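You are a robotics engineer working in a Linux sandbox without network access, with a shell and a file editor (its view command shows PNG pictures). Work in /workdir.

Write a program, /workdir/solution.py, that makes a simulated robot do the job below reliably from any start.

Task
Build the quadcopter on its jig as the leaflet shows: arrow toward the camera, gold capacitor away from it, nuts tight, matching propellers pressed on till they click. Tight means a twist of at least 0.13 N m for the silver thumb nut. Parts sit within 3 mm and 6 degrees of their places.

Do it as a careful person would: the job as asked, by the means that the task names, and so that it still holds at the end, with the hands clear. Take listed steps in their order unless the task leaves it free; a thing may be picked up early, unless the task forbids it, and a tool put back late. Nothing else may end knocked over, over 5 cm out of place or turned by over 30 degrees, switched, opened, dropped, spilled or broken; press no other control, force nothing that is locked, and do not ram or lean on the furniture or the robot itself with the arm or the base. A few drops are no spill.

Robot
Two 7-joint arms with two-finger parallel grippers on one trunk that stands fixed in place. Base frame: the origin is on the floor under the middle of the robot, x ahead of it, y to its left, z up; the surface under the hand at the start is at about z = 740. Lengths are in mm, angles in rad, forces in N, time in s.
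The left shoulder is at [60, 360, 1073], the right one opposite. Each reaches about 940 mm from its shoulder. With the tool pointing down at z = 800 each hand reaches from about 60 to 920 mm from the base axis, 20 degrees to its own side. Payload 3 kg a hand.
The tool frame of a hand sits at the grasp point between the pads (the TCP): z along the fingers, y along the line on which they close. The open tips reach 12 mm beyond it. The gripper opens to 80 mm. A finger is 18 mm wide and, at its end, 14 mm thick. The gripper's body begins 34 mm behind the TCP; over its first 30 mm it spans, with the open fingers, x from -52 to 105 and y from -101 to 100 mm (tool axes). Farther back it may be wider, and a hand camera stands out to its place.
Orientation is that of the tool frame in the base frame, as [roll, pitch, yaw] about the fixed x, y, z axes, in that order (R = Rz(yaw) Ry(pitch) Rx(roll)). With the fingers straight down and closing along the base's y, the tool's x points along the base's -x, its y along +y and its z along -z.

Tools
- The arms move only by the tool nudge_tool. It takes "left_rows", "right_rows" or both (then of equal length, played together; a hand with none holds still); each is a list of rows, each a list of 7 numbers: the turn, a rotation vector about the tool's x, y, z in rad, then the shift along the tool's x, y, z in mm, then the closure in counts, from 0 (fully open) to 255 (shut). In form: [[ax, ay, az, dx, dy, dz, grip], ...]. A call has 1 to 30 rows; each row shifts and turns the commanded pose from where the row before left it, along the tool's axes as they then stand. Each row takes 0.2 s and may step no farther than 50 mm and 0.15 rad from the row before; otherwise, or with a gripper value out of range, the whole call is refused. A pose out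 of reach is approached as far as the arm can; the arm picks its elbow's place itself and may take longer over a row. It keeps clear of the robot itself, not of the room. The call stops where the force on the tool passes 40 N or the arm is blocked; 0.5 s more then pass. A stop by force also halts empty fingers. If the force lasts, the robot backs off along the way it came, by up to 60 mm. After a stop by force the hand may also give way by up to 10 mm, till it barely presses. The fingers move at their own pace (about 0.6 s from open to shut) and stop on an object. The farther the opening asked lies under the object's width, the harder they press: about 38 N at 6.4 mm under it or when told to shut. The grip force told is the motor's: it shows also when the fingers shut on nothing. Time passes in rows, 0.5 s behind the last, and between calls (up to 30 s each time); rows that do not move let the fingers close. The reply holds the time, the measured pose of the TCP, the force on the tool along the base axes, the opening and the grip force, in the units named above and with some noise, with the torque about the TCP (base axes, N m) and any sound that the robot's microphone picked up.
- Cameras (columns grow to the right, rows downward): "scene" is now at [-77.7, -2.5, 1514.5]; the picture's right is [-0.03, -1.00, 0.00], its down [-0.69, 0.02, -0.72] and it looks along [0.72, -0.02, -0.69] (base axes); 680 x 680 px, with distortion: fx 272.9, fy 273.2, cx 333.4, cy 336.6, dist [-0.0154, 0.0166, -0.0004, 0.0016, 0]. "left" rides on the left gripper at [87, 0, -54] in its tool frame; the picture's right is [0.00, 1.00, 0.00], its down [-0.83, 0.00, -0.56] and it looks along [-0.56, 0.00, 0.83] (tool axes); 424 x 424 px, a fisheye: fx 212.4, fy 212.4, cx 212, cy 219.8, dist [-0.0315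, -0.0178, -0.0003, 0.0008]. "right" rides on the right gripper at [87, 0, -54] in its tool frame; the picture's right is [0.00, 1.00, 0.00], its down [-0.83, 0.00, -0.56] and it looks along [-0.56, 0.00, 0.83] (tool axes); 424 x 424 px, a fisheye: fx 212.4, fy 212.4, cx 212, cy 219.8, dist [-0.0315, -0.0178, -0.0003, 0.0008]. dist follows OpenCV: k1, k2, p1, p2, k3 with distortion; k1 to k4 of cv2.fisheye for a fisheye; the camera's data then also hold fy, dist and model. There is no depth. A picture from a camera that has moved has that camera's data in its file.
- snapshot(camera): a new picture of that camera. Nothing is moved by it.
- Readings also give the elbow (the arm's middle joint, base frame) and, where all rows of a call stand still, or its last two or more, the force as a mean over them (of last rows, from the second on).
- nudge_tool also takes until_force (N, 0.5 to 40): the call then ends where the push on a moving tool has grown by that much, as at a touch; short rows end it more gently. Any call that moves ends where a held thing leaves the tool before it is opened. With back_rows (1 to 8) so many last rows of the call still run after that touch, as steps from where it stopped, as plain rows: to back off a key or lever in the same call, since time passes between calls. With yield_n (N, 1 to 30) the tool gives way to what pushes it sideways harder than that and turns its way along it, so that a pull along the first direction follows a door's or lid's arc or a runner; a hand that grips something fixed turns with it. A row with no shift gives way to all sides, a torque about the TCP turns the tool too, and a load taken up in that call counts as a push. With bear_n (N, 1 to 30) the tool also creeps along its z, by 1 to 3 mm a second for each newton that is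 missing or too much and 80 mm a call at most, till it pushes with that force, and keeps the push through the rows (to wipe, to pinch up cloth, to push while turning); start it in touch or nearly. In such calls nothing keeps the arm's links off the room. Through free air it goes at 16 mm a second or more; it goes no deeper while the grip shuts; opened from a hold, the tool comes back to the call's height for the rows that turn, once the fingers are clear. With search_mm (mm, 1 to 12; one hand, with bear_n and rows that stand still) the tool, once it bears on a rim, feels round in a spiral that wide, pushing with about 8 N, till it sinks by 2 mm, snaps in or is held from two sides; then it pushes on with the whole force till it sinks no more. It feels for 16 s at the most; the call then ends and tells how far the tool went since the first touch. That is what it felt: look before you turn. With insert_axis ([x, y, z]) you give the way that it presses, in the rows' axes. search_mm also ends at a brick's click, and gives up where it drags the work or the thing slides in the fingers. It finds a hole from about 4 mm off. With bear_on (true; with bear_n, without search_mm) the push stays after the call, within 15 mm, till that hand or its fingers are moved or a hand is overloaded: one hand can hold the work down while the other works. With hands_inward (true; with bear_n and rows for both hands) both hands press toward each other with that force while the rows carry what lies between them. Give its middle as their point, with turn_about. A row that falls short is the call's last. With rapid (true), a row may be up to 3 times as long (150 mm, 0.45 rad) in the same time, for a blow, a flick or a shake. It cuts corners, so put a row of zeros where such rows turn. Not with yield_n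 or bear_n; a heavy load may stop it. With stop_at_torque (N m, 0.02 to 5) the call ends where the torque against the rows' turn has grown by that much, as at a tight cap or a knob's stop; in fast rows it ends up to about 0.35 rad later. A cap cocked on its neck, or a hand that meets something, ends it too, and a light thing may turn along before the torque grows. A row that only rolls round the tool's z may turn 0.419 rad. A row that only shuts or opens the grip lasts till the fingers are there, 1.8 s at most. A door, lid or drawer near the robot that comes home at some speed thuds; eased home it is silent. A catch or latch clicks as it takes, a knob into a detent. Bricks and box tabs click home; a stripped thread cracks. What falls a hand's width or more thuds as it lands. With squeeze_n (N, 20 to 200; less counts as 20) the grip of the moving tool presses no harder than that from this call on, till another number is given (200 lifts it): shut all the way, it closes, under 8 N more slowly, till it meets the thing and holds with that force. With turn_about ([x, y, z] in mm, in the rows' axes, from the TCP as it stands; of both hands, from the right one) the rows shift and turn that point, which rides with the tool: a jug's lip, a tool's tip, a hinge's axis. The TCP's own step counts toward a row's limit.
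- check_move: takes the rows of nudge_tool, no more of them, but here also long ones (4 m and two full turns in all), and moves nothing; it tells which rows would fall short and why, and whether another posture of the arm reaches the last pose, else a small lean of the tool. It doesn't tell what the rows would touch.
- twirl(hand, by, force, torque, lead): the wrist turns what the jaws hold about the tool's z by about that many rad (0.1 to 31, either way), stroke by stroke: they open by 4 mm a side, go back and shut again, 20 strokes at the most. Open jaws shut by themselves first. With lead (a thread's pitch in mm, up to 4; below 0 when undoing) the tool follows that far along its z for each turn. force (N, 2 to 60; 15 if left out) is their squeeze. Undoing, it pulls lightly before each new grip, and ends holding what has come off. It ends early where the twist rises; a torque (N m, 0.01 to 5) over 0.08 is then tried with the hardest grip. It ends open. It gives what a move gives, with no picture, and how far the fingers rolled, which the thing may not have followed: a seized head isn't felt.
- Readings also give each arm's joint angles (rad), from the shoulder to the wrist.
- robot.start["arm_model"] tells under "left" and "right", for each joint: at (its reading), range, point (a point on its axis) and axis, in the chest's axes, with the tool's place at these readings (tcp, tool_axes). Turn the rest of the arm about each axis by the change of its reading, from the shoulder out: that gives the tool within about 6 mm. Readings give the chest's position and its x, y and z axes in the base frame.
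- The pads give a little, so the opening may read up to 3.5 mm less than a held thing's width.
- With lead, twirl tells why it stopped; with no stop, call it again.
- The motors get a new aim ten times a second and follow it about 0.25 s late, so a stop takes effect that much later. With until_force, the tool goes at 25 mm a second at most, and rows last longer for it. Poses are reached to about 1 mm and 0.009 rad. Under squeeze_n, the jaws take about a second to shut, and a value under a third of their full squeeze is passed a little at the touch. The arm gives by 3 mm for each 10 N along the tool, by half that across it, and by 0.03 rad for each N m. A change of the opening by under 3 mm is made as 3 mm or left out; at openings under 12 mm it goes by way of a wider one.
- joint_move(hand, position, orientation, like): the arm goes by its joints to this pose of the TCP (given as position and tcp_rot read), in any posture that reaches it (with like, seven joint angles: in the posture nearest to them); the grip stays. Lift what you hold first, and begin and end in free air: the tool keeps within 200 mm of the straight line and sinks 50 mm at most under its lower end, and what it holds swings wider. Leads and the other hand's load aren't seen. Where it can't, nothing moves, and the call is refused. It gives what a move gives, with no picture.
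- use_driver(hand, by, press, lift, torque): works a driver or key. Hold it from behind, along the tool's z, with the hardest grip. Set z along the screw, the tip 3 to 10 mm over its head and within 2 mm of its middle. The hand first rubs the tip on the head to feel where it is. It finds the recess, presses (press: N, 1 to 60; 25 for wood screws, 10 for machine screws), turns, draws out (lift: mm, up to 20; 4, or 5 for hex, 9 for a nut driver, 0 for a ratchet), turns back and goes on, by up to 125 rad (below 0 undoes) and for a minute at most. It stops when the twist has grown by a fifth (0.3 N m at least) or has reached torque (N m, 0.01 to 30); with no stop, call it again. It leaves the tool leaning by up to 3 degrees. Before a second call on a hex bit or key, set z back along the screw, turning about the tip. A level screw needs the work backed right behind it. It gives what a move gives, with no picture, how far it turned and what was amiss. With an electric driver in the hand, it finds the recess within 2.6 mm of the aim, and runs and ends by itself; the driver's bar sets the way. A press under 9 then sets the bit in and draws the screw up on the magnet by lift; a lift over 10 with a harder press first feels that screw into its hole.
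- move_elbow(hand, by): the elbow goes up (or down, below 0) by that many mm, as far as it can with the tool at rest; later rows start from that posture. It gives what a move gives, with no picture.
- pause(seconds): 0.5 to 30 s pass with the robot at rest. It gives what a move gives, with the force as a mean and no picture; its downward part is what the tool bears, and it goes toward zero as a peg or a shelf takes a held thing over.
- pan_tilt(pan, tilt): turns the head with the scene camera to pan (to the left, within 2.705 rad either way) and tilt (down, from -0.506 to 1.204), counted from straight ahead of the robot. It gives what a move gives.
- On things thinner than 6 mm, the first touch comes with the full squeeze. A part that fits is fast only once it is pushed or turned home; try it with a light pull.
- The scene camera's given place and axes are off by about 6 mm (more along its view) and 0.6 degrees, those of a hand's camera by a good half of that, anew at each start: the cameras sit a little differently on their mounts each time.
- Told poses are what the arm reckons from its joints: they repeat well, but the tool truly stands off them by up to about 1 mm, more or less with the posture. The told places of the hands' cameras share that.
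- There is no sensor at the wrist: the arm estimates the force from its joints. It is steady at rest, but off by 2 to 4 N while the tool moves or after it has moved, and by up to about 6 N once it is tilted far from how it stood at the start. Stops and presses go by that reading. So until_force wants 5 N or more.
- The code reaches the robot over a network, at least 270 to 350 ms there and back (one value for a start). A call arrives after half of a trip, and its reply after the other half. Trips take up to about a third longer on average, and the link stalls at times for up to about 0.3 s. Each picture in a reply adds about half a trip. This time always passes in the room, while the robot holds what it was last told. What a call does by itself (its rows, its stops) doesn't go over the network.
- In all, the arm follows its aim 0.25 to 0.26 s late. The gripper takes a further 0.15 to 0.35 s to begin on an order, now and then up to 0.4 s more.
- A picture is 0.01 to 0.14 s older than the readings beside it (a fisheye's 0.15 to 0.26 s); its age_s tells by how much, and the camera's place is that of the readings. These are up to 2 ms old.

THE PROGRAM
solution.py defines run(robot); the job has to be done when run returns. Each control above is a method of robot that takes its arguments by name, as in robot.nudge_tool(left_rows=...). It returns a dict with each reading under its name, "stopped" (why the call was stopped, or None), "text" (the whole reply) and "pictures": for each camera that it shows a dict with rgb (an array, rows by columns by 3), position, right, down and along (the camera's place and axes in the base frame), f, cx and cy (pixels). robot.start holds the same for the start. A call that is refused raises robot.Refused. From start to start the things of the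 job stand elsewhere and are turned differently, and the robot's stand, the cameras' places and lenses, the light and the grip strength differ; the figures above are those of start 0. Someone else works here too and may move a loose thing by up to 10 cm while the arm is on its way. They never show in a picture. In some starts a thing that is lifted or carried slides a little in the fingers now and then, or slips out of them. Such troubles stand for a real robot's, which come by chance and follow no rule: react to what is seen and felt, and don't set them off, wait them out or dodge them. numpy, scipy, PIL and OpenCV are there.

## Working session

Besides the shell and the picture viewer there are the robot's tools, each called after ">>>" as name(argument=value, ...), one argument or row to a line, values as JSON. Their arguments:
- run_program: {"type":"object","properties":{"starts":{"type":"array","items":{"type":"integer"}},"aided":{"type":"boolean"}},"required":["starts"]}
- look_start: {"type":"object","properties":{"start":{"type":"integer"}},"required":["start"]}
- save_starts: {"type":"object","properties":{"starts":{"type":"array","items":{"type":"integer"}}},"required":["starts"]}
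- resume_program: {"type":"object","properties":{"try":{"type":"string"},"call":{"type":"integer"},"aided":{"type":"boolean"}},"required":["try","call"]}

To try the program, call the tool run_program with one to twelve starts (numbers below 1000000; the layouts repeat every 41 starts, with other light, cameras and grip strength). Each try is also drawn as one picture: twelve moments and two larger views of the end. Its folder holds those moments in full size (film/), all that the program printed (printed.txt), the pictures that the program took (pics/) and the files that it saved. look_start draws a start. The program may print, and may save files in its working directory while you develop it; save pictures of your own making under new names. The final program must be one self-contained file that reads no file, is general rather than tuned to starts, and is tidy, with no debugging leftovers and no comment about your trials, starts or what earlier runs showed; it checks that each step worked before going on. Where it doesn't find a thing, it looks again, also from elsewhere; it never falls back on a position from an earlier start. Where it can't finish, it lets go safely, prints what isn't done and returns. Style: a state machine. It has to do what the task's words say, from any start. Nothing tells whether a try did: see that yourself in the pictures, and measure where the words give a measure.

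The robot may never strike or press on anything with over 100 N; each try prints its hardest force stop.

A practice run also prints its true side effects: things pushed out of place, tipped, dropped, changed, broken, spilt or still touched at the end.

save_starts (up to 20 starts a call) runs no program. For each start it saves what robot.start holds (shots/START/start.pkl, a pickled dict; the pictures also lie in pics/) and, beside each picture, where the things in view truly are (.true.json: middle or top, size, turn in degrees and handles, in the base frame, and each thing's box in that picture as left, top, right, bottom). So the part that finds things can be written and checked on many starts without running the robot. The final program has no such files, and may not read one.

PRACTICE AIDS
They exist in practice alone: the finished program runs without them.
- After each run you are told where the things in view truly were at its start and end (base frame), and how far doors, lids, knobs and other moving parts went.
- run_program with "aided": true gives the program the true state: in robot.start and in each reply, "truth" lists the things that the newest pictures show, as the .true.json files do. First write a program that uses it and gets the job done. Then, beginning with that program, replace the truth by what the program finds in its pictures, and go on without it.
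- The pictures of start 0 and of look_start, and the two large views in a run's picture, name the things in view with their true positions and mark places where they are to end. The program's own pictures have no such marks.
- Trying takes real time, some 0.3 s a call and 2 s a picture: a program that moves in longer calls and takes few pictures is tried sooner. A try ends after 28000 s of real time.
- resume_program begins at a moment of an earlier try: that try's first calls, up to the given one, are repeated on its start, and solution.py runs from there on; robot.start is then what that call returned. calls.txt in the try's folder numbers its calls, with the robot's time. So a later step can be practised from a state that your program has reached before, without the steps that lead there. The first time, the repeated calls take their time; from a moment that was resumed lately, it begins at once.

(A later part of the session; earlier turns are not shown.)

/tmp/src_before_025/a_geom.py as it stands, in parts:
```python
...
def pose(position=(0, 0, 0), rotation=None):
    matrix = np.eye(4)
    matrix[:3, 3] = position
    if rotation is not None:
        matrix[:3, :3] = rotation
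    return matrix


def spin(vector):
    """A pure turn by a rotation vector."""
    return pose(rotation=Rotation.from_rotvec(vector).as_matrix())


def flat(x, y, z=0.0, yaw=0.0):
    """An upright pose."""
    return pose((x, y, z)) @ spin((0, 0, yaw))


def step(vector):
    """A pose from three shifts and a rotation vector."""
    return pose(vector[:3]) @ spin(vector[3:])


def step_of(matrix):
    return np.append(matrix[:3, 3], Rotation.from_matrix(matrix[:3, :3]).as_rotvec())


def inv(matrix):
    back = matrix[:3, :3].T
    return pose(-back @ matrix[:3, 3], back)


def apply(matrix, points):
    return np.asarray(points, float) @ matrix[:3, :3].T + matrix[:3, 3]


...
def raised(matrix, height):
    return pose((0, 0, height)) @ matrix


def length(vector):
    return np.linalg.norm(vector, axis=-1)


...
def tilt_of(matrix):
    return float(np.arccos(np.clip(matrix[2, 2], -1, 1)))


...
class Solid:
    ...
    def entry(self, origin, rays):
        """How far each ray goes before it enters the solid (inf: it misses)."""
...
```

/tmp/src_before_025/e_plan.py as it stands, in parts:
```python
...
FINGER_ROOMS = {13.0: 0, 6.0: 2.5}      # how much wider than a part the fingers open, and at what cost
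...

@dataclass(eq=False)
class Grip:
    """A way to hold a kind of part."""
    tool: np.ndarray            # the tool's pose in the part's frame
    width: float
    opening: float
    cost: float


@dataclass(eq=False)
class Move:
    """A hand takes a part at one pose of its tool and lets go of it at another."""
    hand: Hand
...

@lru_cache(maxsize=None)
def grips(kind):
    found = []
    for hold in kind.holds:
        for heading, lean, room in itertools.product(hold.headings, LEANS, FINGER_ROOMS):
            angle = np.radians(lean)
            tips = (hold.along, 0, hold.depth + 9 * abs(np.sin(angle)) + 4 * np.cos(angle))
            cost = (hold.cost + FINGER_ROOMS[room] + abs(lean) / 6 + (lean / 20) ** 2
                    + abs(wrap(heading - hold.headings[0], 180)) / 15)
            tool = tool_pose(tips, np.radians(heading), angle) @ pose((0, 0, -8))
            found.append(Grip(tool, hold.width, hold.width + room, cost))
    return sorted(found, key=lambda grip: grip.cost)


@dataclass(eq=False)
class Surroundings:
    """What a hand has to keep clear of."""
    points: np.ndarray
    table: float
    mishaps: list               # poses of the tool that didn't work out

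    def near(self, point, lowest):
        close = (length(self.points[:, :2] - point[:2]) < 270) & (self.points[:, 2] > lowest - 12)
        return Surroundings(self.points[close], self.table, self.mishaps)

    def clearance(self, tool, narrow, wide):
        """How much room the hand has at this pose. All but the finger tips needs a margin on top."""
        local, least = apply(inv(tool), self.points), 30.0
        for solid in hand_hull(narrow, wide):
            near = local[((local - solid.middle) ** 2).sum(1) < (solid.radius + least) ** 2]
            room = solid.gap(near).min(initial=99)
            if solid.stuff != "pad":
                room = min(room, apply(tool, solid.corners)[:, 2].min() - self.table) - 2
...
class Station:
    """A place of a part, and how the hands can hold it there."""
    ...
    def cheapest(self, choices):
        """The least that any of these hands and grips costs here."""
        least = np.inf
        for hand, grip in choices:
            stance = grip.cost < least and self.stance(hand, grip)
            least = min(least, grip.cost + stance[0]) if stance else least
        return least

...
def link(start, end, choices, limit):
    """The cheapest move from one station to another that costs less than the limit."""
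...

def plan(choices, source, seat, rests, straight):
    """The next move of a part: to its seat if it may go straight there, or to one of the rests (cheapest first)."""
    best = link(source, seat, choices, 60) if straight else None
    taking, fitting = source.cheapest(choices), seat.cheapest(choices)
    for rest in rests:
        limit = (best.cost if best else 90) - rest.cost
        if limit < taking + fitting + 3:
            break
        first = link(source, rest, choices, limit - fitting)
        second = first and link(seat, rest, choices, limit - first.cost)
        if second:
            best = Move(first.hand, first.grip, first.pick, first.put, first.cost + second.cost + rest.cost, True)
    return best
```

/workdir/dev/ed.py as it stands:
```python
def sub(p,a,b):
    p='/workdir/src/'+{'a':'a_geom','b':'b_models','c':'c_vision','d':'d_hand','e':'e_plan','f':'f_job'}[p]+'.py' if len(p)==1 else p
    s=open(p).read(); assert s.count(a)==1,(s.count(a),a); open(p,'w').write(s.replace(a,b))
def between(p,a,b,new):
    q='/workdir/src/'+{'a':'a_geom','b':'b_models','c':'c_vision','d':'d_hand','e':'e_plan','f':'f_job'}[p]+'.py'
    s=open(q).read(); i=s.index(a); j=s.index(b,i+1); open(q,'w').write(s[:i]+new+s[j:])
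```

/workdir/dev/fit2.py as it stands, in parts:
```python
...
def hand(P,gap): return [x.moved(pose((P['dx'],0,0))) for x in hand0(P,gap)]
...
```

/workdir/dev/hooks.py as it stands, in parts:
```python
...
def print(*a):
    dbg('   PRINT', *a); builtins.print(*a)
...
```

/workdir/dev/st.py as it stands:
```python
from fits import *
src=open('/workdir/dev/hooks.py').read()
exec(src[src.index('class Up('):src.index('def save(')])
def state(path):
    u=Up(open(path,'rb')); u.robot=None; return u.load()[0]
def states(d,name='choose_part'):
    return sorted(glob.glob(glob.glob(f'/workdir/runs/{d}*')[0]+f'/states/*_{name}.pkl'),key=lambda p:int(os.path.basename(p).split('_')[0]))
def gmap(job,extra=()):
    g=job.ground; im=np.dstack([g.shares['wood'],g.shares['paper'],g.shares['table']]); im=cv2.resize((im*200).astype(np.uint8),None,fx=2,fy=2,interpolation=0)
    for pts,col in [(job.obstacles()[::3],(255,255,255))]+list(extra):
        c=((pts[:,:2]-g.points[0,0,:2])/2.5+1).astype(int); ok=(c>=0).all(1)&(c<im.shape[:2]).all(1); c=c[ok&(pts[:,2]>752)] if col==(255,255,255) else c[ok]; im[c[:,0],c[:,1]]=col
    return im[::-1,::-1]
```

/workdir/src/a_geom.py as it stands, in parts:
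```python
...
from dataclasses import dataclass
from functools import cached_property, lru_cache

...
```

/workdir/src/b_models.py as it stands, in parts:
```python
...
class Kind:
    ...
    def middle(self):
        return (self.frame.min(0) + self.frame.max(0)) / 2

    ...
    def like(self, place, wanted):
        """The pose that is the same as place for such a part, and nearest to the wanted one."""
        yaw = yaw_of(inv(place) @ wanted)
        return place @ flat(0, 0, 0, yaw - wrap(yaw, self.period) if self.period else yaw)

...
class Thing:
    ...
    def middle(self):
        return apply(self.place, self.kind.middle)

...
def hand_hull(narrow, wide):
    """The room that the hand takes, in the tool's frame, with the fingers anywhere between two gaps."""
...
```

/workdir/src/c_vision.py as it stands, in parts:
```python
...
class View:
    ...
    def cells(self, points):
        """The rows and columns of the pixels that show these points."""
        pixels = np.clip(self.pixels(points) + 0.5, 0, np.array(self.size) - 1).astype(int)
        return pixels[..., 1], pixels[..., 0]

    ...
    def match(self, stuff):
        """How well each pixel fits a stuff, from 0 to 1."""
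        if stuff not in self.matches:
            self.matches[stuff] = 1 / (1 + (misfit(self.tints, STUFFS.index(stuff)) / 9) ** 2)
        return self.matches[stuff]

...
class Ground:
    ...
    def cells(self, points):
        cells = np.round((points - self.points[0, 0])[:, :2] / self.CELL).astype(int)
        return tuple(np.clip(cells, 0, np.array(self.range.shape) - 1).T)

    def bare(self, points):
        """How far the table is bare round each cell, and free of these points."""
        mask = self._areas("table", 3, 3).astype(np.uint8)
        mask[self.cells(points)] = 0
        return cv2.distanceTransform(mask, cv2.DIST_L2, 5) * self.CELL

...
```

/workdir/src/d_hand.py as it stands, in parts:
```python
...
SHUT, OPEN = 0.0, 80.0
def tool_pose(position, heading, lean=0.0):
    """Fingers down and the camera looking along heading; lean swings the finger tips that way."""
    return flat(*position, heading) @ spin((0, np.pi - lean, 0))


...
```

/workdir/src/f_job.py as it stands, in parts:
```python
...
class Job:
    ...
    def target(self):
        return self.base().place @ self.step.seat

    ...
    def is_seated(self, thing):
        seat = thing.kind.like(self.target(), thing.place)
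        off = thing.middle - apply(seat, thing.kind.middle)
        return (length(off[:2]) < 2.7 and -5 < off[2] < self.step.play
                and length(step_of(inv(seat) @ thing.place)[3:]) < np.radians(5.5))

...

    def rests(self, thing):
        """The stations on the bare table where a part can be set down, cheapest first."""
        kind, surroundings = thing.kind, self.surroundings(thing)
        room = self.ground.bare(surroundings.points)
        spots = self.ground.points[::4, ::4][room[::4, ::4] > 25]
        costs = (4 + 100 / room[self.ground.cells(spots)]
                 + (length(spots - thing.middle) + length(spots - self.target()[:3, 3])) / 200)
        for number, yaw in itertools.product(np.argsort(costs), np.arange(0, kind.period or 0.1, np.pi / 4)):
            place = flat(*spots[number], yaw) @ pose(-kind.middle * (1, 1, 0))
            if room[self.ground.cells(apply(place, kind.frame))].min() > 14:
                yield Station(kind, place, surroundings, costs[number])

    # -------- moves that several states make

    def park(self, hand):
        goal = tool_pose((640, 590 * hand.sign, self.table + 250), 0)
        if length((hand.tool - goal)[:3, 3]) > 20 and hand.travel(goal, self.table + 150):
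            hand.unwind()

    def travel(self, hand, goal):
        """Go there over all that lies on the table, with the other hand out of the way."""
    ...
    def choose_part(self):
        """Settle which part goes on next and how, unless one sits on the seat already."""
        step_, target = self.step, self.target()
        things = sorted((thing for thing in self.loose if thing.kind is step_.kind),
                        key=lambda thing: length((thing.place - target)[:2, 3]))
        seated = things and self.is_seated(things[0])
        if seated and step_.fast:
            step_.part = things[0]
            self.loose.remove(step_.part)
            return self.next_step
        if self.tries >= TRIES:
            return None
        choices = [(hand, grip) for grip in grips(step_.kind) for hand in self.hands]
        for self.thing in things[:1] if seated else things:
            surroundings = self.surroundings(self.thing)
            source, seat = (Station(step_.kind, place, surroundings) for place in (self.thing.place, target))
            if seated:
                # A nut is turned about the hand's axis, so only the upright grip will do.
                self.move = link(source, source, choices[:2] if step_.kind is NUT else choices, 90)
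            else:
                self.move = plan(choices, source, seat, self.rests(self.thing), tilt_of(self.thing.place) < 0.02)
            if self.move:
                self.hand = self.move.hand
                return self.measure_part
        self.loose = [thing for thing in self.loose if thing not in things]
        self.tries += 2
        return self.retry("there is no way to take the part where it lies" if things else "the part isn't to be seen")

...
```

View /workdir/runs/028_start79/film.png

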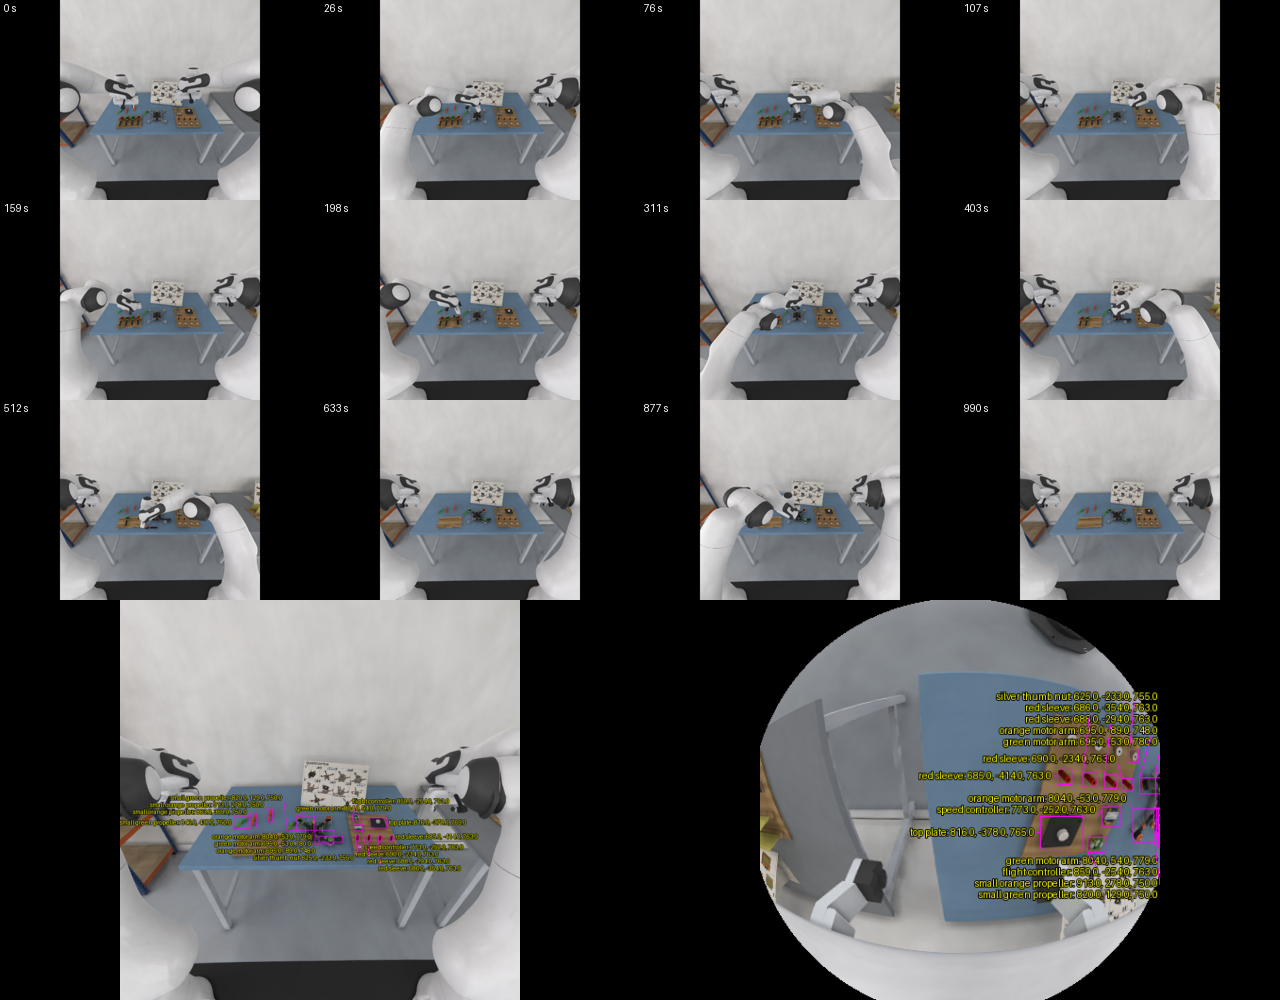

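```bash
cd /workdir && for r in 84 85; do echo == $r; grep -v refine runs/028_start$r/log.txt | grep -E "DROP|PRINT|plan|tilt|recover|search" | cut -c1-150 | sed -n '20,200p' | grep -B3 -A14 -E "DROP" | head -70; done
```

```text
== 84
   plan left grip [ 43.66   0.   -15.01   0.   -12.     0.  ] open 13 cost 8.5  twist 10 spare 257
   plan right grip [ 43.66   0.   -15.01   0.   -12.     0.  ] open 13 cost 10.0  twist 49 spare 20
   INDUCED DROP at row 23 of 24 [806.88 -58.07 831.44]
   DROPPED far right motor arm carry [806.1 -59.  831.7]
[104] recover far right motor arm (187s cpu 30)
   PRINT far right motor arm: the part slipped out of the fingers
[106] search far right motor arm (188s cpu 30)
    orange motor arm [674.24 392.5  760.62   0.17] tilt 0
    orange motor arm [844.3  -51.36 753.73  42.16] tilt 92
   plan left grip [ 54.    0.  -13.4   0.    0.    0. ] open 13 cost 28.1 ASIDE [590.    45.13 753.49] twist -3 spare 237
   plan right grip [ -0.    -2.21 -21.52 -12.56 -12.56 -89.36] open 13 cost 17.4  twist 40 spare 201
   plan left grip [42.  0. -9.  0.  0.  0.] open 13 cost 2.2  twist 3 spare 225
   PRINT near left motor arm: there is no way to take the part where it lies
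[175] search near left motor arm (286s cpu 43)
    orange motor arm [841.2  -54.49 753.69  37.68] tilt 93
   PRINT near left motor arm: there is no way to take the part where it lies
[193] search near left motor arm (303s cpu 47)
    orange motor arm [835.91 -51.61 756.81  37.32] tilt 95
== 85
   plan right grip [ 43.66   0.   -15.01   0.   -12.     0.  ] open 13 cost 9.9  twist 55 spare 23
   plan left grip [42.  0. -9.  0.  0.  0.] open 13 cost 2.3  twist -3 spare 182
   plan left grip [  48.   -0.   -9.   -0.   -0. -180.] open 13 cost 2.8  twist -188 spare 182
   INDUCED DROP at row 20 of 27 [692.96  96.7  836.78]
   DROPPED near left motor arm carry [675.2 357.  836.8]
[144] recover near left motor arm (231s cpu 35)
   PRINT near left motor arm: the part slipped out of the fingers
[146] search near left motor arm (233s cpu 35)
    orange motor arm [716.09 353.04 760.95  -9.78] tilt 0
   plan left grip [  48.   -0.   -9.   -0.   -0. -180.] open 13 cost 2.9  twist -190 spare 189
   plan right grip [  0.56   0.   -14.1    0.    -4.     0.  ] open 13 cost 3.6  twist 2 spare 108
   plan right grip [  0.56   0.   -14.1    0.    -4.     0.  ] open 13 cost 4.4  twist 1 spare 20
   plan right grip [  1.66   0.   -27.61   0.   -12.     0.  ] open 13 cost 7.0  twist 7 spare 212
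   plan right grip [  0.56   0.   -26.6    0.    -4.     0.  ] open 13 cost 5.5  twist 4 spare 188
   plan right grip [ -0.   0. -26.   0.   0.   0.] open 13 cost 3.7  twist 4 spare 169
   plan right grip [ -0.   0. -26.   0.   0.   0.] open 13 cost 4.2  twist -1 spare 159
   plan right grip [ -0.    0.  -16.8   0.    0.    0. ] open 13 cost 2.1  twist -8 spare 40
   plan left grip [  0.56   0.   -18.1    0.    -4.     0.  ] open 13 cost 3.3  twist 2 spare 38
   DROPPED far left nut carry [ 576.4 -150.   843.5]
[344] recover far left nut (478s cpu 52)
   PRINT far left nut: the part slipped out of the fingers
[346] search far left nut (479s cpu 52)
    thumb nut [ 609.83 -258.48  746.99   88.52] tilt 0
    thumb nut [ 623.38 -316.92  746.8   -77.52] tilt 0
    thumb nut [ 636.94 -375.27  746.7  -138.94] tilt 0
    thumb nut [ 599.66 -202.61  762.85   -0.  ] tilt 180
   plan right grip [  1.66   0.   -19.11   0.   -12.     0.  ] open 13 cost 4.2  twist -4 spare 273
   plan left grip [ -0.    0.  -17.5   0.    0.    0. ] open 13 cost 5.9  twist 24 spare 11
   plan right grip [  0.56   0.   -18.1    0.    -4.     0.  ] open 13 cost 2.6  twist 7 spare 244
   plan right grip [ -0.    0.  -17.5   0.    0.    0. ] open 13 cost 5.2  twist 25 spare 13
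   plan right grip [ -0.    0.  -17.5   0.    0.    0. ] open 13 cost 1.0  twist 2 spare 219
   INDUCED DROP at row 5 of 20 [ 653.47 -302.36  846.85]
   DROPPED near right nut carry [ 659.  -278.   846.6]
[466] recover near right nut (1123s cpu 70)
   PRINT near right nut: the part slipped out of the fingers
[468] search near right nut (1124s cpu 70)
    thumb nut [ 599.66 -202.61  762.85   -0.  ] tilt 180
    thumb nut [ 647.88 -327.98  746.81   69.93] tilt 0
   plan right grip [ -0.    0.  -17.5   0.    0.    0. ] open 13 cost 1.0  twist -7 spare 208
   plan right grip [ -0.    0.  -17.5   0.    0.    0. ] open 13 cost 1.3  twist -3 spare 71
   PRINT near left nut: there is no way to take the part where it lies
[527] search near left nut (1434s cpu 87)
    thumb nut [ 599.75 -203.92  762.53   -0.  ] tilt 180
   PRINT near left nut: there is no way to take the part where it lies
[540] search near left nut (1452s cpu 97)
    thumb nut [ 599.58 -203.99  762.87   -0.  ] tilt 180
   PRINT near left nut: there is no way to take the part where it lies
```

```bash
cd /workdir && for d in runs/02[3-8]_*; do n=$(grep -c "DROPPED" $d/log.txt); i=$(grep -c "INDUCED" $d/log.txt); echo "$d drops $n induced $i : $(tail -1 $d/printed.txt | cut -c1-60)"; done; cat dev/cam.py | head -40; cat dev/fits.py
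```

```text
runs/023_start53 drops  induced  : 0.0 F-1 2 0 -1 0 0 | 3.3 F-1 2 0 -1 0 0 | 5.2 F-2 2 0 -1 0 0
runs/024_start53 drops 0 induced 0 : 
runs/025_start53 drops 0 induced 0 : 
runs/026_start53 drops 0 induced 0 : 
runs/027_start57 drops 0 induced 0 : The quadcopter is built.
runs/027_start62 drops 0 induced 0 : Not done: near left propeller, far left propeller
runs/027_start65 drops 0 induced 0 : The quadcopter is built.
runs/027_start72 drops 1 induced 0 : The quadcopter is built.
runs/027_start75 drops 1 induced 0 : The quadcopter is built.
runs/027_start79 drops 0 induced 0 : The quadcopter is built.
runs/027_start80 drops 0 induced 0 : The quadcopter is built.
runs/027_start82 drops 0 induced 0 : The quadcopter is built.
runs/028_start62 drops 1 induced 1 : The quadcopter is built.
runs/028_start79 drops 2 induced 2 : Not done: near left motor arm, speed controller, flight cont
runs/028_start83 drops 1 induced 1 : The quadcopter is built.
runs/028_start84 drops 1 induced 1 : Not done: near left motor arm, speed controller, flight cont
runs/028_start85 drops 3 induced 2 : Not done: near left nut, far right propeller, near right pro
runs/028_start86 drops 1 induced 1 : The quadcopter is built.
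runs/028_start87 drops 0 induced 0 : The quadcopter is built.
runs/028_start88 drops 3 induced 3 : The quadcopter is built.
import numpy as np, cv2, json, pickle
from PIL import Image
def load(path):
    d=json.load(open(path.replace('.png','.json'))); d['rgb']=np.array(Image.open(path).convert('RGB'))
    for k in ['position','right','down','along','dist']: d[k]=np.array(d[k],float)
    return d
def axes(c):
    M=np.array([c['right'],c['down'],c['along']]).T
    u,_,vt=np.linalg.svd(M); return u@vt
def proj(c,P):
    P=np.asarray(P,float); q=(P-c['position'])@axes(c); x,y,z=q[...,0],q[...,1],q[...,2]; k=c['dist']
    if c['model']=='fisheye':
        r=np.hypot(x,y)+1e-9; t=np.arctan2(r,z); t2=t*t; s=t*(1+t2*(k[0]+t2*(k[1]+t2*(k[2]+t2*k[3]))))/r
        return np.stack([c['f']*x*s+c['cx'],c['fy']*y*s+c['cy']],-1)
    x=x/z;y=y/z;r2=x*x+y*y;s=1+k[0]*r2+k[1]*r2*r2+k[4]*r2**3
    return np.stack([c['f']*(x*s+2*k[2]*x*y+k[3]*(r2+2*x*x))+c['cx'],c['fy']*(y*s+k[2]*(r2+2*y*y)+2*k[3]*x*y)+c['cy']],-1)
def ray(c,uv):
    uv=np.asarray(uv,float); k=c['dist']
    if c['model']=='fisheye':
        x=(uv[...,0]-c['cx'])/c['f']; y=(uv[...,1]-c['cy'])/c['fy']; td=np.hypot(x,y)+1e-9; t=td.copy()
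        for _ in range(15):
            t2=t*t; t=td/(1+t2*(k[0]+t2*(k[1]+t2*(k[2]+t2*k[3]))))
        d=np.stack([x/td*np.sin(t),y/td*np.sin(t),np.cos(t)],-1)
    else:
        K=np.array([[c['f'],0,c['cx']],[0,c['fy'],c['cy']],[0,0,1]])
        n=cv2.undistortPoints(uv.reshape(-1,1,2),K,np.array(k)).reshape(uv.shape)
        d=np.concatenate([n,np.ones(n.shape[:-1]+(1,))],-1); d/=np.linalg.norm(d,axis=-1,keepdims=True)
    return d@axes(c).T
def hit(c,uv,z):
    d=ray(c,uv); return c['position']+d*((z-c['position'][2])/d[...,2])[...,None]
def tri(obs):
    A=np.zeros((3,3));b=np.zeros(3)
    for c,uv in obs:
        d=ray(c,uv);M=np.eye(3)-np.outer(d,d);A+=M;b+=M@c['position']
    return np.linalg.solve(A,b)
def plane(c,o,ex,ey,nx,ny,res,interp=cv2.INTER_CUBIC):
    i,j=np.meshgrid(np.arange(nx)-nx/2,np.arange(ny)-ny/2)
    P=np.asarray(o,float)+res*(i[...,None]*np.asarray(ex,float)+j[...,None]*np.asarray(ey,float))
    uv=proj(c,P).astype(np.float32)
    return cv2.remap(c['rgb'],uv[...,0],uv[...,1],interp)
from lib import *
import os
def kind_of(n): return [k for k in KINDS+[JIG] if k.name==n][0]
def fmt(m):
    v = step_of(m); return np.r_[v[:3], np.degrees(v[3:])]
class Run:
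    def __init__(s,d):
        s.d=d if os.path.isdir(d) else glob.glob(f'/workdir/runs/{d}*')[0]
        s.fits,s.views=pickle.load(open(s.d+'/fits.pkl','rb'))
        s.pics=sorted(p for p in glob.glob(s.d+'/pics/*.png') if not os.path.basename(p).startswith('000'))
        s.pics.sort(key=lambda p:int(os.path.basename(p).split('_')[0]))
    def view(s,n):
        i=[v[0] for v in s.views].index(n); _,side,gap,mount=s.views[i][:4]
        v=View(load(s.pics[i]),gap,mount); v.gap=gap; v.side=side; return v
    def fit(s,n,name=None):
        return [f for f in s.fits if n in [v[0] for v in f['views']] and (name is None or name in f['kind'][0])]
def over(v,place,kind,k=4,others=[],pad=14):
    w=wire(v,place,kind.solids,[v.hand]+others)
    P=v.pixels(apply(place,kind.frame)); lo=np.maximum(P.min(0)-pad,0).astype(int); hi=np.minimum(P.max(0)+pad,423).astype(int)
    return show(v,[],crop=(lo[0],lo[1],hi[0],hi[1]),k=k,wire=w)grep: runs/023_start53/log.txt: No such file or directory
grep: runs/023_start53/log.txt: No such file or directory
```

```bash
cd /workdir && for d in runs/0*; do [ -f $d/log.txt ] || continue; python3 - $d <<'P'
import sys,re
d=sys.argv[1]; L=open(d+'/log.txt').read().split('\n')
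full=any('find_jig' in l for l in L[:2])
end=[l for l in L if 'PRINT' in l][-1:] 
out=[]
for i,l in enumerate(L):
    if 'DROPPED' in l:
        ind='INDUCED' in L[i-1]
        tl=[]
        for m in L[i+1:i+2000]:
            if re.match(r'^    \w.*tilt',m): tl.append(m.split('tilt')[1].strip())
            if 'choose_part' in m: break
        out.append(('I ' if ind else 'NAT ')+l.strip()[8:]+' -> '+','.join(tl))
steps=len([l for l in L if 'next_step' in l])
if out or full: print(d[5:], 'steps',steps, out, end[0][9:30] if end else '')
P
done 2>/dev/null | cut -c1-330
```

```text
010_start8 steps 7 [] 
011_start1 steps 20 [] 
011_start5 steps 19 [] 
012_start0 steps 20 ['NAT top plate carry [ 776.1 -305.9  844.6] -> '] 
012_start2 steps 5 [] 
012_start3 steps 20 [] 
012_start4 steps 20 [] 
012_start6 steps 20 [] 
012_start8 steps 20 [] 
014_start11 steps 20 ['I far left motor arm carry [682.5 189.7 836.6] -> ', 'I near left motor arm carry [680.1 346.1 836. ] -> ', 'I speed controller carry [ 761.4 -176.3  840.9] -> ', 'I flight controller carry [747.2  -0.5 809.5] -> ', 'I far left sleeve carry [704.9 -35.7 854.2] -> ', 'I far right sleeve carry [744.  -49.4 8
014_start7 steps 20 ['I far left motor arm carry [807.3  57.9 827.6] -> ', 'I far right motor arm carry [702.3 -69.  840.7] -> ', 'I near right motor arm carry [663.3  63.2 835.6] -> ', 'I speed controller carry [ 779.4 -273.1  841.1] -> ', 'I flight controller carry [ 733.  -115.   842.1] -> ', 'I far left sleeve carry [780.6  
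014_start9 steps 5 ['I far left motor arm carry [718.6 131.4 837.1] -> ', 'I far right motor arm carry [625.8 -28.5 841. ] -> ', 'I near left motor arm carry [696.6  54.9 825.8] -> '] 
016_start3 steps 2 [] 
017_start44 steps 18 [] Not done: near left p
017_start46 steps 20 [] The quadcopter is bui
017_start56 steps 16 [] Not done: far right p
017_start61 steps 20 ['NAT near left propeller carry [850.5 350.  845.5] -> 0'] The quadcopter is bui
017_start71 steps 18 ['NAT near right motor arm grasp [666.  349.4 787.2] -> 0'] Not done: near left p
017_start73 steps 17 [] Not done: near right 
017_start76 steps 19 [] Not done: far left pr
017_start78 steps 16 [] Not done: far right p
020_start53 steps 24 [] The quadcopter is bui
020_start54 steps 24 [] The quadcopter is bui
020_start57 steps 10 [] Not done: near left s
020_start62 steps 21 [] Not done: near right 
020_start65 steps 5 [] Not done: speed contr
020_start72 steps 0 [] 
020_start73 steps 24 [] The quadcopter is bui
020_start75 steps 9 [] Not done: near right 
027_start57 steps 29 [] The quadcopter is bui
027_start62 steps 29 [] Not done: near left p
027_start65 steps 25 [] The quadcopter is bui
027_start72 steps 31 ['NAT far right motor arm carry [631.2  25.1 848.2] -> '] The quadcopter is bui
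027_start75 steps 23 ['NAT far right motor arm set_down [620.9 110.9 837.5] -> 0,90'] The quadcopter is bui
027_start79 steps 31 [] The quadcopter is bui
027_start80 steps 23 [] The quadcopter is bui
027_start82 steps 25 [] The quadcopter is bui
028_start62 steps 25 ['I top plate carry [749.5  -0.4 842.4] -> 31'] The quadcopter is bui
028_start79 steps 4 ['I far left motor arm carry [706.4 172.3 840.2] -> 0,90', 'I far right motor arm carry [699.3 -48.3 839.8] -> 0,140'] Not done: near left m
028_start83 steps 25 ['I far right sleeve carry [724.1 -57.3 852.1] -> 0,0,0'] The quadcopter is bui
028_start84 steps 4 ['I far right motor arm carry [806.1 -59.  831.7] -> 0,92'] Not done: near left m
028_start85 steps 15 ['I near left motor arm carry [675.2 357.  836.8] -> 0', 'NAT far left nut carry [ 576.4 -150.   843.5] -> 0,0,0,180', 'I near right nut carry [ 659.  -278.   846.6] -> 180,0'] Not done: near left n
028_start86 steps 27 ['I near left propeller carry [757.7 287.9 846.4] -> 0'] The quadcopter is bui
028_start87 steps 23 [] The quadcopter is bui
028_start88 steps 25 ['I near left motor arm carry [695.3  53.6 825.9] -> 13', 'I far right sleeve carry [ 717.8 -132.1  852.6] -> 0,0,0', 'I near right propeller carry [669.2 -26.7 845. ] -> 0,0'] The quadcopter is bui
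```

```bash
cd /workdir && head -30 dev/t_flip.py; head -30 dev/t_drop.py; cat dev/lib.py; cat dev/ed.py
```

```text
from fits import *
for d in sys.argv[1:]:
    r=Run(d); v=r.view(r.views[0][0]); f=discover([v],JIG,[],740)
    out=[f'{d} jig {fmt(f[0].place)[[0,1,2,5]]}']
    def marg(vs,k,P):
        o=[]
        for q in (0,1):
            p,a=refine(vs,P@flat(0,0,0,q*np.pi),k.solids,[],[3,3,3,1e-5,1e-5,.1]); o+=[a,likeness(vs,k,p) or 0]
        return k.name[0]+str(np.array(o[:2])-o[2:])
    out.append(marg([r.view(r.views[0][0])],JIG,f[0].place))
    for k in (SPEED_CONTROLLER,FLIGHT_CONTROLLER):
        F=[f for f in r.fits if f['kind']==[k.name] and len(f['views'])>=2 and f['agreed']>.45]
        for f in F[:1]+F[-1:]: out.append(marg([r.view(x[0]) for x in f['views']],k,f['out']))
    print(*out)
from t_find import *
from drops import drops
from st import state,states
def cases(runs):
    for d in runs:
        for (r,name,at,ns,t,ind),sp in zip(drops(d),states(d,'dropped')):
            job=state(sp); yield d,r,name,at,ns,t,job
if __name__=='__main__':
  ims=[]; sel=sys.argv[1].split(',')
  extra=[]; last=None
  for d,r,name,at,ns,t,job in cases(sys.argv[2:]):
    k=job.step.kind
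    if d!=last: extra=[]; last=d
    if not any(s in k.name for s in sel): continue
    views=[r.view(n) for n in ns]; scene=[(x.place,x.kind.solids) for x in [job.jig]+[s.part for s in job.steps if s.part]+job.loose]+extra; t0=time.time()
    for v in views: v.explain(scene)
    res=[]
    for v in views:
        for ray in list(patches(v,k,job.table)):
            eye=v.camera[:3,3]; pt=eye+ray*(job.table+20-eye[2])/ray[2]
            if length(pt[:2]-at[:2])>170 or any(length(np.cross(apply(p,k.middle)-eye,ray))<k.mark_area**.5/2 for _,p,*_ in res): continue
            vs=[w for w in views if sees(w,pt)] or [v]
            for tum in (False,True):
                p,g,a=pinpoint(vs,k,guesses(k,eye,ray,(job.table,job.table+70),tum),scene,job.table,tum); res.append((g*stands_alone(vs,k,p),p,a,likeness(vs,k,p) or 0,tum))
    if not res: print(d[-2:],name,'none',t and t['centre']); continue
    out=[]
    for tum in (False,True):
        g,p,a,l,_=max([x for x in res if x[4]==tum],key=lambda x:x[0]); c=apply(p,k.middle)
        out.append(f'g{g:.0f} l{l:.2f} a{a:.2f} tilt{np.degrees(tilt_of(p)):.0f} '+(f'e{length(c-t["centre"]):.0f}' if t else str(c.round())))
    print(d[-2:],name[-11:],'T',t and t['tilt'],'|',' | '.join(out),f'n{len(res)//2} {time.time()-t0:.0f}s',flush=True)
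import sys,pickle,glob,json,time
for _f in sorted(glob.glob('/workdir/src/*.py')): exec(compile(open(_f).read(),_f,'exec'),globals())
from PIL import Image
from cam import sheet,gam,load
np.set_printoptions(precision=2,suppress=True,linewidth=170)
def show(view,edges,crop=None,k=4,place=None,flip=True,wire=None):
    if crop is None:
        P=np.vstack([e.pixels for e in edges]) if edges else wire; lo=np.maximum(P.min(0)-12,0).astype(int); hi=np.minimum(P.max(0)+12,423).astype(int); crop=(lo[0],lo[1],hi[0],hi[1])
    im=gam(np.clip(view.rgb[crop[1]:crop[3],crop[0]:crop[2]]*190,0,255),0.75); im=cv2.resize(im,None,fx=k,fy=k,interpolation=cv2.INTER_CUBIC)
    f=lambda p:tuple(np.round((p-crop[:2]+.5)*k-.5).astype(int))
    if wire is not None:
        for p in wire: cv2.circle(im,f(p),1 if k>=6 else 0,(255,0,255),-1)
    for n,e in enumerate(edges):
        er=e.errors(place[n]) if place is not None else np.zeros(len(e.pixels))
        for p,nn,d in zip(e.pixels,e.normals,er):
            cv2.line(im,f(p),f(p+d*nn),(255,0,0),1); cv2.circle(im,f(p+d*nn),0,(0,255,0) if abs(d)<.5 else (255,255,0),-1)
    return im[::-1,::-1] if flip else im
def wire(view,place,solids,others=[]):
    e=Edges.__new__(Edges); e.view=view; e._sample(place,solids)
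    e._keep(view.inside(e.pixels))
    d,_=view.cast(view.rays(e.pixels),[(place,solids)]+others)
    return e.pixels[d>length(apply(place,e.points)-view.camera[:3,3])-0.4]
def sub(p,a,b):
    p='/workdir/src/'+{'a':'a_geom','b':'b_models','c':'c_vision','d':'d_hand','e':'e_plan','f':'f_job'}[p]+'.py' if len(p)==1 else p
    s=open(p).read(); assert s.count(a)==1,(s.count(a),a); open(p,'w').write(s.replace(a,b))
def between(p,a,b,new):
    q='/workdir/src/'+{'a':'a_geom','b':'b_models','c':'c_vision','d':'d_hand','e':'e_plan','f':'f_job'}[p]+'.py'
    s=open(q).read(); i=s.index(a); j=s.index(b,i+1); open(q,'w').write(s[:i]+new+s[j:])
```

```bash
cd /workdir && cat dev/drops.py; cd dev && export OMP_NUM_THREADS=1; python3 drops.py 014_start11 014_start7 014_start9 2>&1 | cut -c1-200 | head -60
```

```text
from fits import *
import re
def drops(d):
    r=Run(d); L=open(r.d+'/log.txt').read().splitlines(); out=[]; last=0
    for i,l in enumerate(L):
        m=re.match(r'\[(\d+)\]',l)
        if m: last=int(m[1])
        if 'DROPPED' in l:
            nxt=int(re.match(r'\[(\d+)\]',[x for x in L[i:] if x.startswith('[')][0])[1])
            name=l.split('DROPPED ')[1].split(' carry')[0].split(' set_down')[0]
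            at=np.array(l.split('[')[1].strip(' ]').split(),float)
            ns=[v[0] for v in r.views if last<v[0]<=nxt]
            key=name.split()[-1]; key={'controller':name}.get(key,key)
            before=[t for v in r.views if v[0]<=last for t in v[4] or []]
            ts=[t for v in r.views if v[0] in ns for t in v[4] if key in t['name']]
            new=[t for t in ts if not any(b['name']==t['name'] and length(np.subtract(b['centre'],t['centre']))<1.5 for b in before)]
            t=min(new,key=lambda t:length(np.subtract(t['centre'][:2],at[:2]))) if new else None
            out.append((r,name,at,ns,t,'INDUCED' in L[i-1]))
    return out
if __name__=='__main__':
    ims=[]
    for d in ['014_start7','014_start9','014_start11','012_start0']:
        for r,name,at,ns,t,ind in drops(d):
            c=np.array(t['centre']) if t else np.r_[at[:2],765]
            print(d[-2:],name[-12:],'' if ind else 'REAL',at.round(), t and (c.astype(int).tolist(),t['tilt']),sep=' ')
            v=r.view(ns[1 if len(ns)>1 else 0]); p=v.pixels(c); h=int(212*(75 if 'arm' in name or 'prop' in name or 'plate' in name else 45)/length(c-v.camera[:3,3]))
            im=cv2.getRectSubPix(v.rgb,(2*h,2*h),tuple(map(float,p))); im=cv2.resize(gam(np.clip(im*190,0,255),.75),(200,200),interpolation=cv2.INTER_CUBIC)[::-1,::-1].copy()
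            cv2.putText(im,f'{d[-2:]} {name[-6:]} {t and t["tilt"]}',(2,12),0,.45,(255,255,0),1); ims.append(im)
    sheet(ims,8)
t7 ft motor arm  [807.  58. 828.] ([806, 56, 809], 31)
t7 ht motor arm  [702. -69. 841.] ([802, -133, 751], 90)
t7 ht motor arm  [663.  63. 836.] ([659, 110, 779], 0)
t7 d controller  [ 779. -273.  841.] ([793, -298, 763], 0)
t7 t controller  [ 733. -115.  842.] ([748, -164, 745], 0)
t7  left sleeve  [781.  31. 845.] ([812, 19, 755], 142)
t7 right sleeve  [724. -58. 853.] ([721, -99, 755], 0)
t7 right sleeve  [ 691. -251.  853.] ([687, -279, 763], 0)
t7  left sleeve  [681. -59. 852.] ([680, -109, 755], 0)
t7 top plate  [708. -22. 843.] ([719, -75, 776], 5)
t7 far left nut  [705.  49. 845.] ([681, 37, 749], 90)
t7 ar right nut  [ 667. -208.  845.] None
t7 ar right nut  [ 630. -306.  843.] None
t7 ear left nut  [672. -57. 845.] None
t7 ft propeller  [835.  88. 818.] ([837, 88, 773], 0)
t7 ht propeller  [619. -25. 843.] None
t7 ht propeller  [770. 406. 841.] ([777, 448, 750], 0)
t7 ft propeller  [662.  86. 820.] ([599, 56, 749], 96)
t9 ft motor arm  [719. 131. 837.] ([696, 173, 756], 0)
t9 ht motor arm  [626. -28. 841.] ([597, -19, 756], 0)
t9 ft motor arm  [697.  55. 826.] ([694, 56, 809], 31)
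11 ft motor arm  [682. 190. 837.] ([664, 217, 778], 0)
11 ft motor arm  [680. 346. 836.] None
11 d controller  [ 761. -176.  841.] ([773, -217, 760], 19)
11 t controller  [747.  -0. 810.] ([743, -2, 780], 48)
11  left sleeve  [705. -36. 854.] ([716, -92, 755], 0)
11 right sleeve  [744. -49. 852.] ([707, -95, 755], 0)
11 right sleeve  [718. -33. 843.] ([718, -32, 784], 0)
11  left sleeve  [ 679. -304.  852.] None
11 top plate  [ 784. -328.  842.] ([812, -351, 765], 0)
11 far left nut  [782.  31. 835.] ([774, 24, 773], 90)
11 ar right nut  [715. -79. 845.] None
11 ar right nut  [ 669. -168.  844.] None
11 ear left nut  [718.  31. 833.] None
11 ft propeller  [837.  87. 817.] ([856, 70, 748], 90)
11 ht propeller  [658. -45. 843.] ([622, -12, 750], 0)
11 ht propeller  [669.  45. 841.] ([665, 119, 750], 0)
11 ft propeller  [766. 282. 841.] ([785, 325, 750], 153)
t0 top plate REAL [ 776. -306.  845.] ([783, -337, 755], 0)
```

```bash
cd /workdir && cp -r src /tmp/src_before_029 && cd dev && python3 - <<'P'
from ed import *
sub('e','''    opening: float
    cost: float


@dataclass(eq=False)
class Move:''','''    opening: float
    cost: float
    rest: np.ndarray = None     # of a pinch: the most upright pose over the table in which it can let go of the part


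@dataclass(eq=False)
class Move:''')
sub('e','''@dataclass(eq=False)
class Surroundings:''','''@lru_cache(maxsize=None)
def pinches(kind):
    """Grips from all round a part, wherever two of its faces are opposite and the rest of it is out of the way."""
    rng, (points, normals, _) = np.random.default_rng(0), kind.skin
    leans, rolls = np.radians(np.mgrid[-55:41:5, -30:31:10].reshape(2, -1))
    puts = np.array([tool_pose((0, 0, 0), 0, lean) @ spin((roll, 0, 0)) for lean, roll in zip(leans, rolls)])
    ups, found = puts[:, 2, :3].T, []
    for point, normal in zip(points, normals):
        width = 200 - min(solid.entry(point - 200 * normal, normal[None])[0] for solid in kind.solids)
        for across in normal * rng.choice((1, -1), (40 * (width < OPEN - 15), 1)):
            along, depth = np.cross(across, rng.normal(size=3)), rng.uniform(2.5, 10)
            along /= length(along)
            tool = (pose(point - normal * width / 2, np.column_stack([np.cross(across, along), across, along]))
                    @ pose((rng.uniform(-6, 6), 0, depth - 12)))
            x, y, z = local = apply(inv(tool), kind.frame).T
            if z.min() < -30 or (np.abs(y[(np.abs(x) < 11) & (z < 13)]) > width / 2 + 1).any():
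                continue
            hull = np.vstack([solid.corners for solid in hand_hull(SHUT, round(width + 13))])
            lowest = (local.T @ ups).min(0)
            heights = np.maximum(-lowest, 3.5 - (hull @ ups).min(0))
            upright = tool[2, :3] @ ups
            costs = (20 * np.arccos(np.clip(np.abs(upright) if kind.reversible else upright, -1, 1))
                     + heights + lowest + 0.3 * (heights + apply(inv(tool), kind.middle) @ ups) + leans ** 2)
            best = costs.argmin()
            cost = costs[best] + 20 / depth + 12 / width + length(point - normal * width / 2 - kind.middle) / 6
            rest = raised(puts[best], heights[best]) @ inv(tool)
            found += [Grip(tool, width, round(width + room), cost + more, rest) for room, more in FINGER_ROOMS.items()]
    return sorted(found, key=lambda grip: grip.cost)


@dataclass(eq=False)
class Surroundings:''')
sub('e','''def plan(choices, source, seat, rests, straight):
    """The next move of a part: to its seat if it may go straight there, or to one of the rests (cheapest first)."""
    best = link(source, seat, choices, 60) if straight else None
''','''def plan(choices, source, seat, rests):
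    """The next move of an upright part: to its seat, or to one of the rests (cheapest first)."""
    best = link(source, seat, choices, 60)
''')
open('/workdir/src/e_plan.py','a').write('''def salvage(hands, kind, source, rests):
    """The move that gets a fallen or wedged part out by some pinch, and leaves it as upright as can be."""
    best, limit = None, 130
    for grip in itertools.takewhile(lambda pinch: pinch.cost < limit, pinches(kind)):
        choices = [(hand, grip) for hand in hands]
        taking = source.cheapest(choices)
        for rest in itertools.islice(rests(grip.rest), 200 * (taking + 8 < limit)):
            if taking + rest.cost > limit:
                break
            move = link(source, rest, choices, limit - rest.cost)
            if move:
                best, limit, move.aside = move, move.cost + rest.cost - 2, True
    return best


''')
between('f','    def rests(self, thing):','    # -------- moves that several','''    def rests(self, thing, attitude=pose()):
        """The stations on the bare table where a part can be set down, cheapest first."""
        kind, surroundings = thing.kind, self.surroundings(thing)
        room = self.ground.bare(surroundings.points)
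        spots = self.ground.points[::4, ::4][room[::4, ::4] > 25]
        costs = (4 + 100 / room[self.ground.cells(spots)]
                 + (length(spots - thing.middle) + length(spots - self.target()[:3, 3])) / 200)
        yaws = np.arange(0, 2 * np.pi if tilt_of(attitude) else kind.period or 0.1, np.pi / 4)
        for number, yaw in itertools.product(np.argsort(costs), yaws):
            place = flat(*spots[number], yaw) @ pose(-apply(attitude, kind.middle) * (1, 1, 0)) @ attitude
            if room[self.ground.cells(apply(place, kind.frame))].min() > 14:
                yield Station(kind, place, surroundings, costs[number])

''')
sub('f','''                        key=lambda thing: length((thing.place - target)[:2, 3]))''','''                        key=lambda thing: (not self.is_seated(thing), length(thing.middle - self.jig.middle)))''')
sub('f','''                self.move = plan(choices, source, seat, self.rests(self.thing), tilt_of(self.thing.place) < 0.02)
''','''                self.move = (tilt_of(self.thing.place) < 0.02 and plan(choices, source, seat, self.rests(self.thing))
                             or salvage(self.hands, step_.kind, source, partial(self.rests, self.thing)))
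''')
sub('a','cached_property, lru_cache','cached_property, lru_cache, partial')
P
tail -25 ../src/e_plan.py
cat > t_salv.py <<'P'
from st import *
def test(job,thing,label=''):
    t0=time.time(); k=thing.kind; pinches(k); t1=time.time()
    m=salvage(job.hands,k,Station(k,thing.place,job.surroundings(thing)),partial(job.rests,thing))
    s=f'{label} {k.name} at {thing.middle.round()} tilt {np.degrees(tilt_of(thing.place)):.0f} n{len(pinches(k))} {t1-t0:.1f}+{time.time()-t1:.1f}s '
    if m:
        put=m.put@inv(m.grip.tool); la=lambda t:f'lean {np.degrees(np.arcsin(-t[2,0])):.0f} roll {np.degrees(np.arcsin(t[2,1])):.0f}'
        s+=f'{m.hand.side} w{m.grip.width:.1f}+{m.grip.opening-m.grip.width:.0f} at {apply(m.grip.tool,(0,0,6)).round()} cost {m.grip.cost:.0f}/{m.cost:.0f} pick {la(m.pick)} mis {np.degrees(length(step_of(inv(m.pick@inv(m.grip.tool))@k.like(thing.place,m.pick@inv(m.grip.tool)))[3:])):.0f} put {la(m.put)} {m.put[:3,3].round()} tilt {np.degrees(tilt_of(put)):.0f} fall {apply(put,k.frame)[:,2].min()-job.table:.0f}'
    print(s,flush=True); return m
if __name__=='__main__':
  for d in sys.argv[1:]:
    seen=[]
    for p in states(d):
        job=state(p)
        for t in job.loose:
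            if t.kind is job.step.kind and (tilt_of(t.place)>.02 or job.tries>=1 and length((t.middle-job.jig.middle)[:2])<130 and not job.is_seated(t)) and not any(length(t.middle-x)<3 and n==job.step.name for x,n in seen):
                seen.append((t.middle,job.step.name)); test(job,t,os.path.basename(p).split('_')[0])
P
export OMP_NUM_THREADS=1; python3 t_salv.py 028_start79 028_start84 028_start85 028_start88 028_start62 027_start75
```

```text
        limit = (best.cost if best else 90) - rest.cost
        if limit < taking + fitting + 3:
            break
        first = link(source, rest, choices, limit - fitting)
        second = first and link(seat, rest, choices, limit - first.cost)
        if second:
            best = Move(first.hand, first.grip, first.pick, first.put, first.cost + second.cost + rest.cost, True)
    return best


def salvage(hands, kind, source, rests):
    """The move that gets a fallen or wedged part out by some pinch, and leaves it as upright as can be."""
    best, limit = None, 130
    for grip in itertools.takewhile(lambda pinch: pinch.cost < limit, pinches(kind)):
        choices = [(hand, grip) for hand in hands]
        taking = source.cheapest(choices)
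        for rest in itertools.islice(rests(grip.rest), 200 * (taking + 8 < limit)):
            if taking + rest.cost > limit:
                break
            move = link(source, rest, choices, limit - rest.cost)
            if move:
                best, limit, move.aside = move, move.cost + rest.cost - 2, True
    return best

/workdir/src/e_plan.py:54: RuntimeWarning: invalid value encountered in multiply
  tool = (pose(point - normal * width / 2, np.column_stack([np.cross(across, along), across, along]))
/workdir/src/e_plan.py:54: RuntimeWarning: invalid value encountered in matmul
  tool = (pose(point - normal * width / 2, np.column_stack([np.cross(across, along), across, along]))
Traceback (most recent call last):
  File "/workdir/dev/t_salv.py", line 17, in <module>
    seen.append((t.middle,job.step.name)); test(job,t,os.path.basename(p).split('_')[0])
                                           ~~~~^^^^^^^^^^^^^^^^^^^^^^^^^^^^^^^^^^^^^^^^^
  File "/workdir/dev/t_salv.py", line 3, in test
    t0=time.time(); k=thing.kind; pinches(k); t1=time.time()
                                  ~~~~~~~^^^
  File "/workdir/src/e_plan.py", line 59, in pinches
    hull = np.vstack([solid.corners for solid in hand_hull(SHUT, round(width + 13))])
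                                                                 ~~~~~^^^^^^^^^^^^
OverflowError: cannot convert float infinity to integer
```

```bash
cd /workdir/dev && python3 - <<'P'
from ed import *
sub('e','(40 * (width < OPEN - 15), 1)','(40 * (2 < width < OPEN - 15), 1)')
P
export OMP_NUM_THREADS=1; python3 t_salv.py 028_start79 028_start84 028_start85 028_start88 028_start62 027_start75
```

```text
94 green motor arm at [675. 235. 774.] tilt 90 n4012 0.8+0.3s left w27.3+13 at [ 1. -1. 20.] cost 19/28 pick lean 23 roll -16 mis 11 put lean -55 roll 0 [803. 220. 764.] tilt 0 fall 0
199 orange motor arm at [695. -88. 751.] tilt 140 n4012 0.8+1.1s right w26.7+13 at [-0.  0. 20.] cost 35/47 pick lean 30 roll -2 mis 11 put lean -55 roll 0 [ 799. -126.  771.] tilt 44 fall 0
273 orange motor arm at [695. -88. 751.] tilt 140 n4012 0.0+1.2s right w26.7+13 at [-0.  0. 20.] cost 35/46 pick lean 30 roll -2 mis 11 put lean -55 roll 0 [604. -29. 771.] tilt 44 fall 0
350 orange motor arm at [695. -89. 747.] tilt 141 n4012 0.0+1.3s right w23.8+13 at [-14. -10.  12.] cost 39/57 pick lean 5 roll 28 mis 23 put lean 10 roll -29 [594. -14. 772.] tilt 61 fall 0
467 orange motor arm at [667. 621. 793.] tilt 82 n4012 0.0+0.1s left w27.3+13 at [-1.  1. 17.] cost 17/23 pick lean 29 roll 0 mis 11 put lean -40 roll 0 [632. 574. 763.] tilt 1 fall 0
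113 orange motor arm at [803. -82. 754.] tilt 92 n4012 0.0+2.7s right w26.7+13 at [ 0.  0. 20.] cost 24/43 pick lean 10 roll 16 mis 11 put lean -55 roll 6 [ 817. -137.  767.] tilt 15 fall 0
175 orange motor arm at [803. -82. 754.] tilt 92 n4012 0.0+3.8s right w5.9+13 at [-67.  -3.   3.] cost 38/43 pick lean 22 roll -2 mis 0 put lean 10 roll 29 [573.   1. 772.] tilt 61 fall 0
193 orange motor arm at [794. -73. 761.] tilt 93 n4012 0.0+17.1s right w5.9+13 at [-67.  -3.   3.] cost 38/49 pick lean 13 roll 8 mis 11 put lean 10 roll 29 [573.   1. 772.] tilt 61 fall 0
208 orange motor arm at [788. -68. 765.] tilt 95 n4012 0.0+15.4s right w5.9+13 at [-67.  -3.   3.] cost 38/49 pick lean 11 roll 6 mis 11 put lean 10 roll 29 [573.   1. 772.] tilt 61 fall 0
223 orange motor arm at [790. -70. 763.] tilt 91 n4012 0.0+16.3s right w5.9+13 at [-90.  -4.   3.] cost 40/47 pick lean 16 roll -1 mis 0 put lean 15 roll 29 [552.  -5. 773.] tilt 61 fall 0
359 thumb nut at [ 600. -203.  755.] tilt 180 n9122 0.8+195.8s right w18.2+13 at [0. 1. 3.] cost 45/48 pick lean -56 roll 0 mis 0 put lean 25 roll -6 [583. -39. 758.] tilt 99 fall 0
408 thumb nut at [ 600. -203.  755.] tilt 180 n9122 0.0+196.3s right w18.2+13 at [ 5. -1.  9.] cost 43/49 pick lean 30 roll -0 mis 0 put lean -50 roll 2 [588. -98. 759.] tilt 100 fall -0
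Still running in the background as job /tmp/bash_jobs.1000/f7d17ffd8395 (pid 8145).
```

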